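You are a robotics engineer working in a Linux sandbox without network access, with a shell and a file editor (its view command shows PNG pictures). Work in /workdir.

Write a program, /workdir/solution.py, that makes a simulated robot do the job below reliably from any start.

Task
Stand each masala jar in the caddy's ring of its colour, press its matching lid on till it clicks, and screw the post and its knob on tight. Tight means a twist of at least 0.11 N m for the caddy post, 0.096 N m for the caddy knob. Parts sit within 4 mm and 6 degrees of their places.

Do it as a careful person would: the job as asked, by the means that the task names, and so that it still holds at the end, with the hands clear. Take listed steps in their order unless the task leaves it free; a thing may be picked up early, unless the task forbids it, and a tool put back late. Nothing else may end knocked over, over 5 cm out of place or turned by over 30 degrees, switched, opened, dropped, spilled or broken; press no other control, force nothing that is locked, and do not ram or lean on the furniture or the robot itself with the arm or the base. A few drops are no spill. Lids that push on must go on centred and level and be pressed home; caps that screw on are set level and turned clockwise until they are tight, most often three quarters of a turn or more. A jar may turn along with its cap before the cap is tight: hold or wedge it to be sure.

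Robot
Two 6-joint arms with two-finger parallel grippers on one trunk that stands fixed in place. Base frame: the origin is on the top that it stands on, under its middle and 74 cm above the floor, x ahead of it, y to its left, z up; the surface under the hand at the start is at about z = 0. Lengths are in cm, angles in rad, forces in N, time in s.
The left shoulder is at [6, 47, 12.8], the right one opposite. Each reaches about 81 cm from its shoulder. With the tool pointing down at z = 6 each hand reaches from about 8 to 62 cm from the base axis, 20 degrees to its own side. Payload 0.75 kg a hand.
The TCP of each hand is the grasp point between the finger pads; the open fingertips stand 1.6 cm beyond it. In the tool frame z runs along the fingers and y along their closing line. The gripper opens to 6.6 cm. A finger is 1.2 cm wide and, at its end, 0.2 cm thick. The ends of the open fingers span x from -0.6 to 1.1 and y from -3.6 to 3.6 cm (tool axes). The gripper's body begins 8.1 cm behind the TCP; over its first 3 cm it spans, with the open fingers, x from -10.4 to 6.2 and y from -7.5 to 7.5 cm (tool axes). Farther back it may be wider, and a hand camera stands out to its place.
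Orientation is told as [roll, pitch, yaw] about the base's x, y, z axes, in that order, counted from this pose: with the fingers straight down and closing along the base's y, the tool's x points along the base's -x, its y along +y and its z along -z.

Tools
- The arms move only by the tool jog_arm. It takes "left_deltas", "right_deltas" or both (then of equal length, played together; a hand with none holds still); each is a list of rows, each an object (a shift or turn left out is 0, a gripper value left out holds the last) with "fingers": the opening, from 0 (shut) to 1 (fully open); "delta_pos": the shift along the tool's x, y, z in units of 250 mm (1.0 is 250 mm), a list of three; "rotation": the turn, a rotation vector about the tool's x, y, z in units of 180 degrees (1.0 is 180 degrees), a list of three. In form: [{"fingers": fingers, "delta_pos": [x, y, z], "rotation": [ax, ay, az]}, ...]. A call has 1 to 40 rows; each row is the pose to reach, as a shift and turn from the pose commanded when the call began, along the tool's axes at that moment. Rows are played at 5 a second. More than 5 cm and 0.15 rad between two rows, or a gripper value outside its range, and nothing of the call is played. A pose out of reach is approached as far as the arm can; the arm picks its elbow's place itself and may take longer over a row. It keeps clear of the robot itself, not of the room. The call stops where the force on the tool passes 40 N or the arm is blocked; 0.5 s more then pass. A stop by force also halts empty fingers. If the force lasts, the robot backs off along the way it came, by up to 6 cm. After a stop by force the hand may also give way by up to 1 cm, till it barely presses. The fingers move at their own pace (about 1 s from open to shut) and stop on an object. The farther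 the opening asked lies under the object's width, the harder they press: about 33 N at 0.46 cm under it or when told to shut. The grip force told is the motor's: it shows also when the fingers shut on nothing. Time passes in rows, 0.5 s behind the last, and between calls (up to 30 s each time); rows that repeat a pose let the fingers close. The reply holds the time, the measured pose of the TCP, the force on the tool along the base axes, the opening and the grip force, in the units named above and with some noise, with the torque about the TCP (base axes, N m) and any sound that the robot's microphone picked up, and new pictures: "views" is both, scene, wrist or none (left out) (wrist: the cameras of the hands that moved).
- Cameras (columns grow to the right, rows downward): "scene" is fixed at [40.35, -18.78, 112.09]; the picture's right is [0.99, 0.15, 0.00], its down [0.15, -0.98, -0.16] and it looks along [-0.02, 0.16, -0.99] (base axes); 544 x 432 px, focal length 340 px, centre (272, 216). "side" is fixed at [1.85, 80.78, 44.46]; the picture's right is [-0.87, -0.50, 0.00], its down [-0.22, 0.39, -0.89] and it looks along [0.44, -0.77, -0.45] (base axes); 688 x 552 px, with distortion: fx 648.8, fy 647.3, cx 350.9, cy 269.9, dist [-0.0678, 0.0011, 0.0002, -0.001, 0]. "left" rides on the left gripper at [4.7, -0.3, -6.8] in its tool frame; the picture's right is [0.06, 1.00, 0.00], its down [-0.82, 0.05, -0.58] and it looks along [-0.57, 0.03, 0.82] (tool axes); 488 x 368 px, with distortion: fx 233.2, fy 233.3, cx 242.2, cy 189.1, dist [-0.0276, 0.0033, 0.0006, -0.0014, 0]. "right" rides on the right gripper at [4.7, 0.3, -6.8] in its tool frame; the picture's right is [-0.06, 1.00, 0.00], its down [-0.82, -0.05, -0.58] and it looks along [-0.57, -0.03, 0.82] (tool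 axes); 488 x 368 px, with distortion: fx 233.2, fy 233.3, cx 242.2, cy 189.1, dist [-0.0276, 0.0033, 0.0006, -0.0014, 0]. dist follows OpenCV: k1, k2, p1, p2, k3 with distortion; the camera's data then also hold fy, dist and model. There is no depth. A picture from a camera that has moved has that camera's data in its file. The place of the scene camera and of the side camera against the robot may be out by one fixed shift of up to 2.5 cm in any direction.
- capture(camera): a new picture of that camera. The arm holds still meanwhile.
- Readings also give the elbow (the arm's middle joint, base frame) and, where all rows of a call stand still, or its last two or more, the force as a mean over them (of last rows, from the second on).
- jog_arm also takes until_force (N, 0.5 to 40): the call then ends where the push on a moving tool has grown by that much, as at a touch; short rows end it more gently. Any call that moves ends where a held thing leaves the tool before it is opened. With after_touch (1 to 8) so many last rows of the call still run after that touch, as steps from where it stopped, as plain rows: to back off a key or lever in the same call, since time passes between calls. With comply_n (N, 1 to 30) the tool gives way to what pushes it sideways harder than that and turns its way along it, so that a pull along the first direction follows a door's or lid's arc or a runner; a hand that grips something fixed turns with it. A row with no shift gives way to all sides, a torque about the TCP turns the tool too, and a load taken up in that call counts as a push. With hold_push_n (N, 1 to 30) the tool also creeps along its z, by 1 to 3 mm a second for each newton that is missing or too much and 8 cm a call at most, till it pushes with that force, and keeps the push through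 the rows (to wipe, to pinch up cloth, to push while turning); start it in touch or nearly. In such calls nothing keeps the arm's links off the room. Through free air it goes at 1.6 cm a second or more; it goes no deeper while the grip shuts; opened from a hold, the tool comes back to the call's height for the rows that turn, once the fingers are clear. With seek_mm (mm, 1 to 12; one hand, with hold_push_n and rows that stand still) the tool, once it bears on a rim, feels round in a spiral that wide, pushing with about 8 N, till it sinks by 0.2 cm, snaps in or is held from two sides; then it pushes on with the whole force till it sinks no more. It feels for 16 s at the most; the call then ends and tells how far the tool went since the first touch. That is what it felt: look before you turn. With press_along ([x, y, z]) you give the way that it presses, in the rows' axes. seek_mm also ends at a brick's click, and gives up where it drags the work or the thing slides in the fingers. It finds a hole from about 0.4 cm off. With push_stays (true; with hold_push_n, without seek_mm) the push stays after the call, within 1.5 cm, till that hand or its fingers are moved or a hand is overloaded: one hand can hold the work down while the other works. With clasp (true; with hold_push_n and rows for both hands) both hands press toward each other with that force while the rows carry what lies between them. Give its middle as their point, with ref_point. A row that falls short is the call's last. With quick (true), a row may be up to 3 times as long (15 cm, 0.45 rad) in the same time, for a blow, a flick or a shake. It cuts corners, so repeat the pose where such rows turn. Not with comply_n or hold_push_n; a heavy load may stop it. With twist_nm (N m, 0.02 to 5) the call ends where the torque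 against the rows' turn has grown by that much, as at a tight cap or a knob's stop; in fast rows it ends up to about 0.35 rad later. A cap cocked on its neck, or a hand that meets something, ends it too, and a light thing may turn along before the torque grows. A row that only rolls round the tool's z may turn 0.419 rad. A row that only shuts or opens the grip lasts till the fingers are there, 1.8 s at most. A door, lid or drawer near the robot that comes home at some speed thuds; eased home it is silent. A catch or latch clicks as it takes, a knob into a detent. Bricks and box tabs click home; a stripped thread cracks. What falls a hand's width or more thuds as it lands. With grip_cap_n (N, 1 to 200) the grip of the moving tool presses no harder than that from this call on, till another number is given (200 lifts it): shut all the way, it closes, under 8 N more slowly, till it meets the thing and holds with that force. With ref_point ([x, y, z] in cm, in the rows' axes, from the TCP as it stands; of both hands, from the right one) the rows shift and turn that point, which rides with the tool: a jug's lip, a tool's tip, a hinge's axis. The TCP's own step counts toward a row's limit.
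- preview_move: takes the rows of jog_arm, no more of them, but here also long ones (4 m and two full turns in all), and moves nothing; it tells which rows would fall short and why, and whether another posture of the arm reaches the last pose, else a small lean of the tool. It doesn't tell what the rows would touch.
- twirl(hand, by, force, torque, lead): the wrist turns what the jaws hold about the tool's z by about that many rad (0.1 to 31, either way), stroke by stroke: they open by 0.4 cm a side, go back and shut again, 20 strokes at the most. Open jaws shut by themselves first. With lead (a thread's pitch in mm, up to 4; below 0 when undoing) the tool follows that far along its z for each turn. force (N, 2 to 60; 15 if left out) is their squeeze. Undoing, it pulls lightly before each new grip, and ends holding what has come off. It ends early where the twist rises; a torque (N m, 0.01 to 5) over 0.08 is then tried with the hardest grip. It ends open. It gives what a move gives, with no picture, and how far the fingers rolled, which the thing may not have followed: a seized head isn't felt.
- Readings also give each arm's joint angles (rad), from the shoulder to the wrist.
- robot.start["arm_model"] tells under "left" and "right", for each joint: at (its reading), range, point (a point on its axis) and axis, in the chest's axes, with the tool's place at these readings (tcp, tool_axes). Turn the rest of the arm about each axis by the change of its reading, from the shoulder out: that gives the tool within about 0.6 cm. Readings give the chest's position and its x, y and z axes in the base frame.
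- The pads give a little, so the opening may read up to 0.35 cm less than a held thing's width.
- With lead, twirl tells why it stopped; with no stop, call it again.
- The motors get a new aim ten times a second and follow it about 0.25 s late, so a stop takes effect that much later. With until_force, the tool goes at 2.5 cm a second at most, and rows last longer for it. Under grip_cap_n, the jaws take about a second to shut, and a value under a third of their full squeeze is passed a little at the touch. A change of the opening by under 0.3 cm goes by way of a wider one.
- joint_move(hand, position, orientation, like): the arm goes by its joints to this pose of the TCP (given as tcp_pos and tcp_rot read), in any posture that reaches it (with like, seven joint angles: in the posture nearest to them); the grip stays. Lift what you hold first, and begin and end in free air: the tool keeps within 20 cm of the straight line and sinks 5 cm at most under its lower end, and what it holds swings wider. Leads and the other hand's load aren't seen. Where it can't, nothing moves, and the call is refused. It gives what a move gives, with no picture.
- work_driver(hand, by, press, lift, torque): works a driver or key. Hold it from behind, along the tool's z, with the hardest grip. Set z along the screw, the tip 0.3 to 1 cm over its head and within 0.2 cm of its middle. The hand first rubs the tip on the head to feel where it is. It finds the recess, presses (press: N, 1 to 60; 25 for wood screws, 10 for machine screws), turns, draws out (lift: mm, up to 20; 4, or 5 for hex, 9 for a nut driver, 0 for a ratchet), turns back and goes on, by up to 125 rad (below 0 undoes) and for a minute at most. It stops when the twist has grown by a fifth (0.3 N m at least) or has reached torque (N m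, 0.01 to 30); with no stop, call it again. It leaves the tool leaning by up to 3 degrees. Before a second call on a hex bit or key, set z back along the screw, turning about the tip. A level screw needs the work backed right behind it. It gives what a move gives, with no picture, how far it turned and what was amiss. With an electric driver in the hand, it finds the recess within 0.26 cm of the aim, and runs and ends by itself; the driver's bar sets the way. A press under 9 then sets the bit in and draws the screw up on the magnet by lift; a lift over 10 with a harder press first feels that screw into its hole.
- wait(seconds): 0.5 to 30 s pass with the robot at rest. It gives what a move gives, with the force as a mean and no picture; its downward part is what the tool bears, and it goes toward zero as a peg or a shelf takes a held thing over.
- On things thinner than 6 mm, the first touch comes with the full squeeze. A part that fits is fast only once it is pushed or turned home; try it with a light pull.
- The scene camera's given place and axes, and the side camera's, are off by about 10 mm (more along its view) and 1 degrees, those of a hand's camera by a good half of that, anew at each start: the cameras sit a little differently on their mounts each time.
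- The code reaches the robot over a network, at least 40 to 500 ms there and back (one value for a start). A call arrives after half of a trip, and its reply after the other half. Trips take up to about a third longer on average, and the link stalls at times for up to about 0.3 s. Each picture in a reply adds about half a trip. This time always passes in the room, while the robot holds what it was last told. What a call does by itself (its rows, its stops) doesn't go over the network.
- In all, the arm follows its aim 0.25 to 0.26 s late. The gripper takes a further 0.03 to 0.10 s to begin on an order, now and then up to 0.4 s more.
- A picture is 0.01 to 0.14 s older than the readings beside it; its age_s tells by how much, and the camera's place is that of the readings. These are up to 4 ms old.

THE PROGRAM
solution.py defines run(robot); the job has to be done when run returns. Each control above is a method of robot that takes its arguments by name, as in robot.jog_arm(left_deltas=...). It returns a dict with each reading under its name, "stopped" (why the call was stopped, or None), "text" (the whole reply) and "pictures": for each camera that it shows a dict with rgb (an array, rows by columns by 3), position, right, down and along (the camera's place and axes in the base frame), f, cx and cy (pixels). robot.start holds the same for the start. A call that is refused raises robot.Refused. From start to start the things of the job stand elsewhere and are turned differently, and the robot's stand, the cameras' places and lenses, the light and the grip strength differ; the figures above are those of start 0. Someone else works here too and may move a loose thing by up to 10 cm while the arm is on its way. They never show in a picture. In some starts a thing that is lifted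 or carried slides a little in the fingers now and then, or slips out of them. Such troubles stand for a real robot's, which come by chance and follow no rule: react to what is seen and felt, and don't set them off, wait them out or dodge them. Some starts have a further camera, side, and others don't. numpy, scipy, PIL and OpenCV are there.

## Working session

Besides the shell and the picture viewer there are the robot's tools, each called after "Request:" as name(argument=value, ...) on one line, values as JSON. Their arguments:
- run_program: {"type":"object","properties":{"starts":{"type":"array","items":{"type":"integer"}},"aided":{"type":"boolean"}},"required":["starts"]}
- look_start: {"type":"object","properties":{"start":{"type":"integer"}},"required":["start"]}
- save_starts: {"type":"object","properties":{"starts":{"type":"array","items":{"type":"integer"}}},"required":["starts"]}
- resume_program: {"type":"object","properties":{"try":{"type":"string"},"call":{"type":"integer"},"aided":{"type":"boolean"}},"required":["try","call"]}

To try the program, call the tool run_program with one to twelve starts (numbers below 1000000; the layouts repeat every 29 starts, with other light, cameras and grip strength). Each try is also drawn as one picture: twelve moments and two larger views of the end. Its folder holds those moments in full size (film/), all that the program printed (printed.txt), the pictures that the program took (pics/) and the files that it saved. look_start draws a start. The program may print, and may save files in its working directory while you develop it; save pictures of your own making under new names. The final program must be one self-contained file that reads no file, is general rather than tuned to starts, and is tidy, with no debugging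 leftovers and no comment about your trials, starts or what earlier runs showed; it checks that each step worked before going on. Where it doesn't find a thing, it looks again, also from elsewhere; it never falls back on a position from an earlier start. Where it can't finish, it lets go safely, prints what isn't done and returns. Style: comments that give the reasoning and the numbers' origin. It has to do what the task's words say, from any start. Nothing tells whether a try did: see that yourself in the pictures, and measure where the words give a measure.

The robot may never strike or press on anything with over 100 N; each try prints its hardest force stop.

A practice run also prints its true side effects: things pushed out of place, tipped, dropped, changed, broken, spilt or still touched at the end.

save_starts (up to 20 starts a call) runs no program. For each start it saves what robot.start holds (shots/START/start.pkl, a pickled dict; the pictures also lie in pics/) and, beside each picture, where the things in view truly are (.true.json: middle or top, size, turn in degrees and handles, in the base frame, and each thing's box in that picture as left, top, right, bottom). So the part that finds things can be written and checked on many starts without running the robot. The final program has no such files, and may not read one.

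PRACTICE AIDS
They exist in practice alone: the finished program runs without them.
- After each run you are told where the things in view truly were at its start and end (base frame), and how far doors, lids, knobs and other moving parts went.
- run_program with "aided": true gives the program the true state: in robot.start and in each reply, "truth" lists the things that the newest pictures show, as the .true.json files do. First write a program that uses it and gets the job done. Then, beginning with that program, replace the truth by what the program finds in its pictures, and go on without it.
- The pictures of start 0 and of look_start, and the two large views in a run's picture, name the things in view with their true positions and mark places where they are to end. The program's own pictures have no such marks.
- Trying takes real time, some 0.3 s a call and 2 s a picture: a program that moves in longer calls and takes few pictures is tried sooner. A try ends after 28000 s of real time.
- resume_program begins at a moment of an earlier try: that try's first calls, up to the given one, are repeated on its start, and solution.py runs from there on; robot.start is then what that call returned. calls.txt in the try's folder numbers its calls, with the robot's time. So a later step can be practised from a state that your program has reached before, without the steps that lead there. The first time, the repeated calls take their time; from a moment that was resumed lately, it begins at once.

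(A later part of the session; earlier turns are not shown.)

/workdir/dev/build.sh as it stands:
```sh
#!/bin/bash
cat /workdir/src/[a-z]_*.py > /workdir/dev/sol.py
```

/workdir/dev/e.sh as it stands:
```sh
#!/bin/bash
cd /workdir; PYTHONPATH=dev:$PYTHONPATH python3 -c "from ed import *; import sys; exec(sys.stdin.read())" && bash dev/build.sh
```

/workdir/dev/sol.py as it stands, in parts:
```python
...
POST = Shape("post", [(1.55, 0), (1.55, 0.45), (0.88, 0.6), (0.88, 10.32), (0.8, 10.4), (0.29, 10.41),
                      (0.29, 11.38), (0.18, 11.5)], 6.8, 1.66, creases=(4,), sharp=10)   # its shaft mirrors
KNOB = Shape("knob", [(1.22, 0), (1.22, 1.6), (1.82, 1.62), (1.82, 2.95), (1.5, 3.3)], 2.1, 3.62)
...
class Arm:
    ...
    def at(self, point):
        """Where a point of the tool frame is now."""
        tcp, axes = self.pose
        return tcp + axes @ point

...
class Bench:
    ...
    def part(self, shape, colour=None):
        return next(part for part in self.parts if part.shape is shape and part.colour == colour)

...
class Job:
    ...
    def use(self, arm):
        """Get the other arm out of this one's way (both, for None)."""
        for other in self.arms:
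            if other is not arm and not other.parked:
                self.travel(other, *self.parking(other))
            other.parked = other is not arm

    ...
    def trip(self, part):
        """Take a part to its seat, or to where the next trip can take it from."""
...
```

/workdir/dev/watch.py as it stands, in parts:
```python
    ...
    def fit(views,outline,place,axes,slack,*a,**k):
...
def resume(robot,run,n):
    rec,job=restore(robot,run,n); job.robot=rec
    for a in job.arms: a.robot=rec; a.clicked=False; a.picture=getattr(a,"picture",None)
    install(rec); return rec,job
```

```bash
cd /workdir && awk '/trip knob/{buf=""} {buf=buf"\n"$0} END{print buf}' runs/026_start8/detail.txt | cut -c1-170 | head -50; grep -E "^(39[0-9]|40[0-9]|41[0-9]) " runs/026_start8/replies.txt | cut -c1-200; echo; grep -E "^(10[0-9]|11[0-9]) " runs/028_start8/replies.txt | cut -c1-200
```

```text
[390 t=732.9] trip knob
[390 t=732.9] plan knob
  plan left lean 0.00 yaws -1.38 -0.96 from [15.164  0.147  0.434] wait None
[391 t=738.0] pick left knob 
  [392] fit spot: d [-0.014  0.059 -0.108] turn [-0.  0.  0.] sup 0.74 n 40 sd [0.085 0.172 0.586]
  [394] steer r 0.17 t -0.03 z 0.00 ang 0.010 F [-0.2, -0.3, 2.6]
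  [394] fit pick: d [0.001 0.037 0.05 ] turn [ 0. -0. -0.] sup 0.57 n 31 sd [0.068 0.137 0.269]
  [395] steer r 0.04 t -0.03 z -0.02 ang 0.008 F [0.8, 0.1, 1.6]
  [396] steer r -0.06 t -0.07 z -0.06 ang 0.006 F [0.5, -0.2, 2.2]
  width 3.6 grip 33.2
[397 t=748.7] bring_over left 
  [398] load: d [ 0.136 -0.     0.403] turn [ 0.035  2.191 -0.   ] foot [ 0.045 -0.     3.473] at [36.883  2.815 16.05 ]
  [398] fit measure_caddy: d [ 0.016 -0.038 -0.047] turn [ 0.     0.    -1.912] sup 0.57 n 369 sd [0.033 0.035 0.104]
  [398] fit bring_over: d [-0.037  0.043 -0.009] turn [ 0. -0.  0.] sup 0.68 n 100 sd [0.073 0.085 0.269]
  [400] steer r 0.02 t 0.11 z -0.05 ang 0.006 F [7.3, -9.1, 2.9]
  [400] load: d [ 0.185  0.005 -0.094] turn [-0.226  4.57   0.   ] foot [0.23  0.005 3.379] at [36.233  3.829 14.655]
  [401] steer r -0.02 t -0.04 z 0.01 ang 0.015 F [5.8, -8.0, 2.5]
[401 t=758.0] find_thread left  
  [402] steer r -0.09 t -0.05 z 0.18 ang 0.012 F [6.6, -7.5, 2.7]
  [403] steer r -0.08 t -0.06 z 0.49 ang 0.010 F [2.9, -3.1, 4.6]
  [404] steer r -0.04 t -0.05 z 0.49 ang 0.004 F [0.4, -1.4, 8.7]
  [406] steer r 0.01 t 0.04 z -0.02 ang 0.006 F [-4.1, 6.5, -1.9]
  [407] steer r 0.06 t -0.02 z 0.43 ang 0.008 F [-0.4, 0.1, 8.5]
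  [409] steer r 0.05 t 0.02 z 0.41 ang 0.016 F [-0.3, 1.7, 11.5]
  [411] steer r 0.11 t -0.07 z -0.00 ang 0.012 F [-2.3, 5.5, 2.5]
  [412] steer r 0.11 t -0.07 z 0.49 ang 0.014 F [0.7, -1.7, 13.6]
  [414] steer r 0.11 t 0.08 z 0.01 ang 0.014 F [-2.0, 3.9, 6.9]
  [416] steer r -0.06 t -0.03 z -0.00 ang 0.011 F [-3.7, 4.3, 7.3]
  [418] steer r 0.17 t -0.05 z 0.00 ang 0.007 F [2.7, -2.9, 13.9]
  [420] steer r -0.01 t 0.11 z -0.00 ang 0.008 F [-0.8, 2.5, 6.6]
  [422] steer r 0.00 t -0.13 z 0.00 ang 0.006 F [2.3, -3.4, 12.5]
  [424] steer r 0.12 t 0.06 z -0.01 ang 0.005 F [1.4, -1.7, 8.7]
  [426] steer r -0.16 t 0.03 z 0.01 ang 0.006 F [-1.4, 1.6, 6.8]
  [428] steer r 0.10 t -0.13 z -0.02 ang 0.004 F [2.5, -2.3, 9.5]
  [430] steer r 0.05 t 0.15 z 0.00 ang 0.012 F [1.9, -0.7, 8.8]
  [432] steer r -0.13 t -0.13 z -0.00 ang 0.001 F [-1.7, 3.8, 6.5]
  TROUBLE in find_thread the knob did not find its stud
  TROUBLE in trip the knob did not find its stud
390 t=732.9 put_down jog_arm {'right_deltas': 2} | [14.26, -1.39, 9.55] [0.043, -0.124, 1.351] F[0.6, 1.4, -2.5] T[0.11, -0.07, 0.0] w5.31 g0.0 | 
391 t=738.0 plan jog_arm {'right_deltas': 17} | [35.71, -46.07, 22.77] [0.07, 0.017, -0.003] F[4.5, 0.0, 0.2] T[-0.04, -0.17, -0.02] w5.31 g0.1 | 
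392 t=743.0 pick jog_arm {'left_deltas': 20, 'views': 'wrist'} | [15.86, -0.2, 12.58] [0.042, -0.011, -1.326] F[0.1, 0.2, 2.1] T[0.13, 0.05, 0.03] w6.6 g0.1 | 
393 t=744.2 pick jog_arm {'left_deltas': 2} | [14.45, -0.29, 7.79] [0.043, -0.012, -1.326] F[0.4, -0.8, 2.4] T[0.09, 0.05, -0.01] w5.41 g0.0 | 
394 t=745.7 pick jog_arm {'left_deltas': 4, 'views': 'wrist'} | [14.17, 0.1, 5.65] [0.035, -0.005, -1.344] F[-0.2, -0.3, 2.6] T[0.14, -0.02, 0.01] w5.41 g0.0 | 
395 t=746.8 pick jog_arm {'left_deltas': 1} | [14.14, 0.26, 3.87] [0.033, -0.004, -1.346] F[0.8, 0.1, 1.6] T[0.1, 0.0, 0.01] w5.41 g0.1 | 
396 t=747.6 pick jog_arm {'left_deltas': 1} | [14.08, 0.35, 3.23] [0.031, -0.002, -1.347] F[0.5, -0.2, 2.2] T[0.16, 0.0, -0.03] w5.41 g0.2 | 
397 t=748.7 pick jog_arm {'left_deltas': 1, 'grip_cap_n': 200} | [14.09, 0.39, 3.16] [0.031, -0.002, -1.349] F[-0.6, -0.7, 7.3] T[0.17, 0.1, 0.0] w3.6 g33.2 | 
398 t=752.4 bring_over jog_arm {'left_deltas': 13, 'views': 'wrist'} | [37.39, 3.18, 19.45] [0.031, 0.003, -0.888] F[-5.0, 6.8, -1.6] T[0.11, 0.09, 0.0] w3.6 g33.5 | 
399 t=755.0 bring_over jog_arm {'left_deltas': 5} | [36.9, 4.02, 18.0] [0.034, -0.021, -0.894] F[6.5, -8.8, 2.7] T[0.11, 0.08, 0.0] w3.6 g33.0 | 
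400 t=756.2 bring_over jog_arm {'left_deltas': 3, 'views': 'wrist'} | [36.8, 4.15, 17.98] [0.033, -0.037, -0.911] F[7.3, -9.1, 2.9] T[0.14, 0.04, 0.02] w3.6 g33.6 | 
401 t=758.0 bring_over jog_arm {'left_deltas': 1} | [36.64, 4.12, 17.25] [0.03, -0.105, -0.922] F[5.8, -8.0, 2.5] T[0.09, 0.06, -0.02] w3.6 g33.2 | 
402 t=758.8 find_thread jog_arm {'left_deltas': 1} | [36.58, 4.18, 16.93] [0.03, -0.108, -0.923] F[6.6, -7.5, 2.7] T[0.16, 0.05, 0.03] w3.6 g32.7 | 
403 t=759.7 find_thread jog_arm {'left_deltas': 1} | [36.58, 4.17, 16.92] [0.03, -0.11, -0.923] F[2.9, -3.1, 4.6] T[0.24, 0.18, 0.0] w3.6 g33.3 | 
404 t=760.6 find_thread jog_arm {'left_deltas': 1} | [36.59, 4.17, 16.91] [0.03, -0.12, -0.923] F[0.4, -1.4, 8.7] T[0.24, 0.2, 0.04] w3.6 g32.9 | 
405 t=762.1 find_thread jog_arm {'left_deltas': 4} | [36.57, 4.2, 17.06] [0.021, -0.143, -0.424] F[-4.4, 6.1, -2.4] T[-0.12, -0.03, -0.03] w3.6 g32.5 | 
406 t=762.9 find_thread jog_arm {'left_deltas': 1} | [36.59, 4.15, 17.04] [0.023, -0.142, -0.424] F[-4.1, 6.5, -1.9] T[-0.15, -0.02, -0.02] w3.6 g32.9 | 
407 t=763.8 find_thread jog_arm {'left_deltas': 1} | [36.57, 4.08, 16.97] [0.021, -0.143, -0.424] F[-0.4, 0.1, 8.5] T[0.22, 0.21, -0.01] w3.6 g33.1 | 
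408 t=765.3 find_thread jog_arm {'left_deltas': 4} | [36.61, 4.13, 16.63] [0.033, -0.129, -0.925] F[0.4, 0.8, 1.2] T[0.21, 0.06, 0.0] w3.6 g33.2 | 
409 t=766.1 find_thread jog_arm {'left_deltas': 1} | [36.67, 4.1, 16.54] [0.031, -0.134, -0.925] F[-0.3, 1.7, 11.5] T[0.24, 0.26, 0.0] w3.6 g33.1 | 
410 t=767.6 find_thread jog_arm {'left_deltas': 4} | [36.62, 4.05, 16.58] [0.015, -0.155, -0.436] F[-4.5, 7.0, 3.8] T[0.13, -0.02, -0.03] w3.6 g33.0 | 
411 t=768.5 find_thread jog_arm {'left_deltas': 1} | [36.64, 4.05, 16.58] [0.019, -0.147, -0.419] F[-2.3, 5.5, 2.5] T[-0.25, -0.17, -0.02] w3.6 g33.1 | 
412 t=769.3 find_thread jog_arm {'left_deltas': 1} | [36.64, 4.06, 16.57] [0.017, -0.148, -0.419] F[0.7, -1.7, 13.6] T[0.25, 0.15, -0.01] w3.6 g32.9 | 
413 t=770.8 find_thread jog_arm {'left_deltas': 4} | [36.67, 4.14, 16.54] [0.025, -0.134, -0.908] F[0.0, -1.2, 14.7] T[0.13, 0.26, 0.02] w3.6 g32.6 | 
414 t=771.7 find_thread jog_arm {'left_deltas': 1} | [36.66, 4.14, 16.55] [0.026, -0.132, -0.918] F[-2.0, 3.9, 6.9] T[-0.29, 0.01, 0.0] w3.6 g33.3 | 
415 t=773.1 find_thread jog_arm {'left_deltas': 4} | [36.62, 4.08, 16.58] [0.017, -0.145, -0.431] F[-2.7, 4.0, 6.5] T[-0.25, -0.16, -0.09] w3.6 g33.3 | 
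416 t=774.0 find_thread jog_arm {'left_deltas': 1} | [36.62, 4.08, 16.58] [0.02, -0.145, -0.428] F[-3.7, 4.3, 7.3] T[-0.23, -0.13, -0.04] w3.6 g32.9 | 
417 t=775.5 find_thread jog_arm {'left_deltas': 4} | [36.68, 4.12, 16.51] [0.026, -0.122, -0.922] F[1.1, -1.8, 13.7] T[0.21, 0.02, 0.05] w3.6 g33.0 | 
418 t=776.4 find_thread jog_arm {'left_deltas': 1} | [36.67, 4.14, 16.51] [0.026, -0.126, -0.925] F[2.7, -2.9, 13.9] T[0.3, 0.06, 0.03] w3.6 g33.8 | 
419 t=777.8 find_thread jog_arm {'left_deltas': 4} | [36.63, 4.08, 16.55] [0.016, -0.148, -0.432] F[-2.1, 1.7, 7.0] T[-0.21, -0.12, -0.02] w3.6 g33.0 | 

100 t=245.1 pick jog_arm {'left_deltas': 1} | [14.29, -0.12, 8.1] [0.04, -0.007, -1.328] F[1.2, -0.3, 2.5] T[0.14, 0.04, 0.01] w5.39 g0.0 | 
101 t=246.6 pick jog_arm {'left_deltas': 4, 'views': 'wrist'} | [14.11, 0.44, 5.83] [0.035, -0.002, -1.344] F[-0.7, -0.7, 1.4] T[0.13, -0.04, 0.01] w5.39 g0.1 | 
102 t=247.6 pick jog_arm {'left_deltas': 1} | [14.07, 0.5, 3.85] [0.035, 0.0, -1.346] F[-0.3, -0.2, 1.8] T[0.09, -0.02, 0.0] w5.39 g0.0 | 
103 t=248.4 pick jog_arm {'left_deltas': 1} | [14.08, 0.54, 3.25] [0.035, -0.002, -1.344] F[0.2, 0.1, 1.7] T[0.16, -0.01, -0.01] w5.39 g0.0 | 
104 t=250.2 pick jog_arm {'left_deltas': 1, 'grip_cap_n': 200} | [14.0, 0.56, 3.08] [0.035, 0.002, -1.346] F[1.0, -0.9, 6.7] T[0.26, -0.01, 0.05] w3.6 g32.6 | 
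105 t=253.7 bring_over jog_arm {'left_deltas': 13, 'views': 'wrist'} | [37.4, 3.01, 19.45] [0.033, -0.002, -0.888] F[-4.9, 7.3, -2.6] T[-0.1, -0.09, 0.01] w3.6 g32.3 | 
106 t=255.6 bring_over jog_arm {'left_deltas': 5} | [37.01, 3.6, 17.33] [0.035, 0.024, -0.892] F[5.8, -9.0, 1.5] T[0.08, 0.04, 0.02] w3.6 g32.4 | 
107 t=256.9 bring_over jog_arm {'left_deltas': 3, 'views': 'wrist'} | [37.02, 3.65, 17.33] [0.037, 0.004, -0.906] F[7.7, -9.9, 2.6] T[0.09, 0.1, 0.03] w3.6 g32.4 | 
108 t=257.9 bring_over jog_arm {'left_deltas': 1} | [37.01, 3.71, 16.88] [0.038, 0.003, -0.906] F[7.4, -10.3, 2.3] T[0.13, 0.12, -0.01] w3.6 g32.5 | 
109 t=259.0 bring_over jog_arm {'left_deltas': 1} | [37.01, 3.71, 16.9] [0.038, 0.003, -0.906] F[6.0, -9.5, 1.9] T[0.12, 0.11, 0.01] w3.6 g32.3 | 
110 t=259.9 bring_over jog_arm {'left_deltas': 1} | [37.0, 3.71, 16.92] [0.038, 0.003, -0.906] F[5.8, -9.1, 2.2] T[0.07, 0.1, 0.01] w3.6 g32.5 | 
111 t=260.7 find_thread jog_arm {'left_deltas': 1} | [36.86, 3.69, 16.39] [0.039, 0.004, -0.909] F[6.5, -10.3, 1.4] T[0.1, 0.09, -0.03] w3.6 g32.8 | 
112 t=261.6 find_thread jog_arm {'left_deltas': 1} | [36.92, 3.67, 15.97] [0.041, 0.004, -0.909] F[5.8, -10.1, 1.8] T[0.13, 0.06, 0.0] w3.6 g32.3 | 
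113 t=262.4 find_thread jog_arm {'left_deltas': 1} | [36.91, 3.68, 15.96] [0.038, -0.005, -0.909] F[5.2, -7.4, 5.0] T[0.21, 0.21, -0.02] w3.6 g32.9 | 
114 t=263.7 find_thread jog_arm {'left_deltas': 3, 'views': 'wrist'} | [36.91, 3.67, 15.96] [0.038, -0.007, -0.91] F[4.9, -7.5, 4.5] T[0.12, 0.15, -0.01] w3.6 g32.7 | 
```

```bash
cd /workdir && dev/e.sh <<'EOF'
sub(G,"KNOB: (10.4, 1.1, 16.0, POST)","KNOB: (10.4, 1.35, 16.0, POST)")
sub(G,"part.place = np.r_[arm.at(arm.foot)[:2], goal[2] + 0.15]   # the thread is 3 mm long","part.place = arm.at(arm.foot) if shape is KNOB else np.r_[arm.at(arm.foot)[:2], goal[2] + 0.15]   # the thread is 3 mm long")
sub(G,"        part.place = fit.place\n        arm.caddy = np.r_","        part.place = fit.place\n        print('regrip', fit.place, fit.support, goal)\n        arm.caddy = np.r_")
EOF
cat > solution.py <<'EOF'
import sys; sys.path.insert(0,'/workdir/dev')
from watch import *
def run(robot):
    rec,job=resume(robot,'028_start8',97)
    job.trip(job.bench.part(KNOB))
    job.use(None)
EOF
```

```text
(no output)
```

Request:
resume_program(try="028_start8", call=97)

```text
start 8: the program ran to its end; ended at 450 s after 84 calls; force stops 0; side effects: none; picture: runs/029_start8/film.png
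truly, at the start (base frame, cm): spice caddy middle [37.1, 3.5, 1.5], turned -92.0 degrees; masala jar middle [37.1, -17.5, 3.6], turned -90.0 degrees; masala jar middle [46.9, 24.5, 3.6], turned -50.0 degrees; masala jar middle [13.6, 28.4, 3.2], turned 63.0 degrees; masala jar middle [48.8, -27.3, 3.6], turned 123.0 degrees; masala jar middle [42.7, 54.1, 3.2], turned 113.0 degrees; masala jar middle [56.5, -41.4, 3.2], turned 58.0 degrees; masala jar middle [37.3, 43.3, 3.6], turned 172.0 degrees; masala jar middle [46.9, -17.5, 3.6], turned -170.0 degrees; masala jar lid middle [27.2, 29.4, 1.9], turned -31.0 degrees; masala jar lid middle [7.2, -29.2, 1.5], turned 118.0 degrees; masala jar lid middle [27.3, -36.5, 1.9], turned -90.0 degrees; masala jar lid middle [32.4, 52.5, 1.5], turned 7.0 degrees; masala jar lid middle [37.0, -36.3, 1.9], turned -134.0 degrees; masala jar lid middle [27.3, 43.5, 1.9], turned -90.0 degrees; masala jar lid middle [27.9, -20.4, 1.9], turned 1.0 degrees
truly, at the end (base frame, cm): spice caddy middle [36.8, 4.0, 1.5], turned -93.0 degrees; masala jar middle [37.1, -17.5, 3.6], turned -90.0 degrees; masala jar middle [46.9, 24.5, 3.6], turned -50.0 degrees; masala jar middle [13.6, 28.4, 3.2], turned 63.0 degrees; masala jar middle [48.8, -27.3, 3.6], turned 123.0 degrees; masala jar middle [42.7, 54.1, 3.2], turned 113.0 degrees; masala jar middle [56.5, -41.4, 3.2], turned 58.0 degrees; masala jar middle [37.3, 43.3, 3.6], turned 172.0 degrees; masala jar middle [46.9, -17.5, 3.6], turned -170.0 degrees; masala jar lid middle [27.2, 29.4, 1.9], turned -31.0 degrees; masala jar lid middle [7.2, -29.2, 1.5], turned 118.0 degrees; masala jar lid middle [27.3, -36.5, 1.9], turned -90.0 degrees; masala jar lid middle [32.4,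 52.5, 1.5], turned 7.0 degrees; masala jar lid middle [37.0, -36.3, 1.9], turned -134.0 degrees; masala jar lid middle [27.3, 43.5, 1.9], turned -90.0 degrees; masala jar lid middle [27.9, -20.4, 1.9], turned 1.0 degrees
2.4 False 0.026 [36.451  3.421 12.787] [5.3, -7.2, 3.4]
regrip [36.402  3.398 12.888] 0.5833333333333334 [36.407  3.37  12.145]
[0]
7.3 False 0.013 [36.406  3.434 12.788] [2.0, -1.3, 2.2]
regrip [36.426  3.374 12.851] 0.671875 [36.407  3.37  12.145]
[0]
12.3 False 0.034 [36.485  3.407 12.759] [3.3, -4.6, 7.3]
regrip [36.424  3.376 12.776] 0.5666666666666667 [36.407  3.37  12.145]
[0]
17.2 False 0.015 [36.464  3.446 12.685] [0.2, 0.0, -0.8]
regrip [36.423  3.362 12.702] 0.6190476190476191 [36.407  3.37  12.145]
[0]
22.1 False 0.026 [36.464  3.437 12.631] [4.2, -5.6, 1.9]
regrip [36.425  3.402 12.604] 0.6666666666666666 [36.407  3.37  12.145]
[0]
27.1 False 0.031 [36.407  3.453 12.522] [3.0, -2.2, 2.6]
regrip [36.405  3.418 12.474] 0.6153846153846154 [36.407  3.37  12.145]
[0]
32.1 False 0.043 [36.445  3.438 12.392] [1.1, -0.1, 0.9]
regrip [36.409  3.402 12.43 ] 0.5555555555555556 [36.407  3.37  12.145]
[0]
37.0 False 0.006 [36.472  3.414 12.36 ] [-2.5, 1.8, 3.1]
regrip [36.401  3.393 12.349] 0.640625 [36.407  3.37  12.145]
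[0]
39.0 True 0.099 [36.356  3.392 12.31 ] [-9.1, 11.4, -0.5]
regrip [36.412  3.396 12.361] 0.6349206349206349 [36.407  3.37  12.145]
[0.    0.173 0.221]
```

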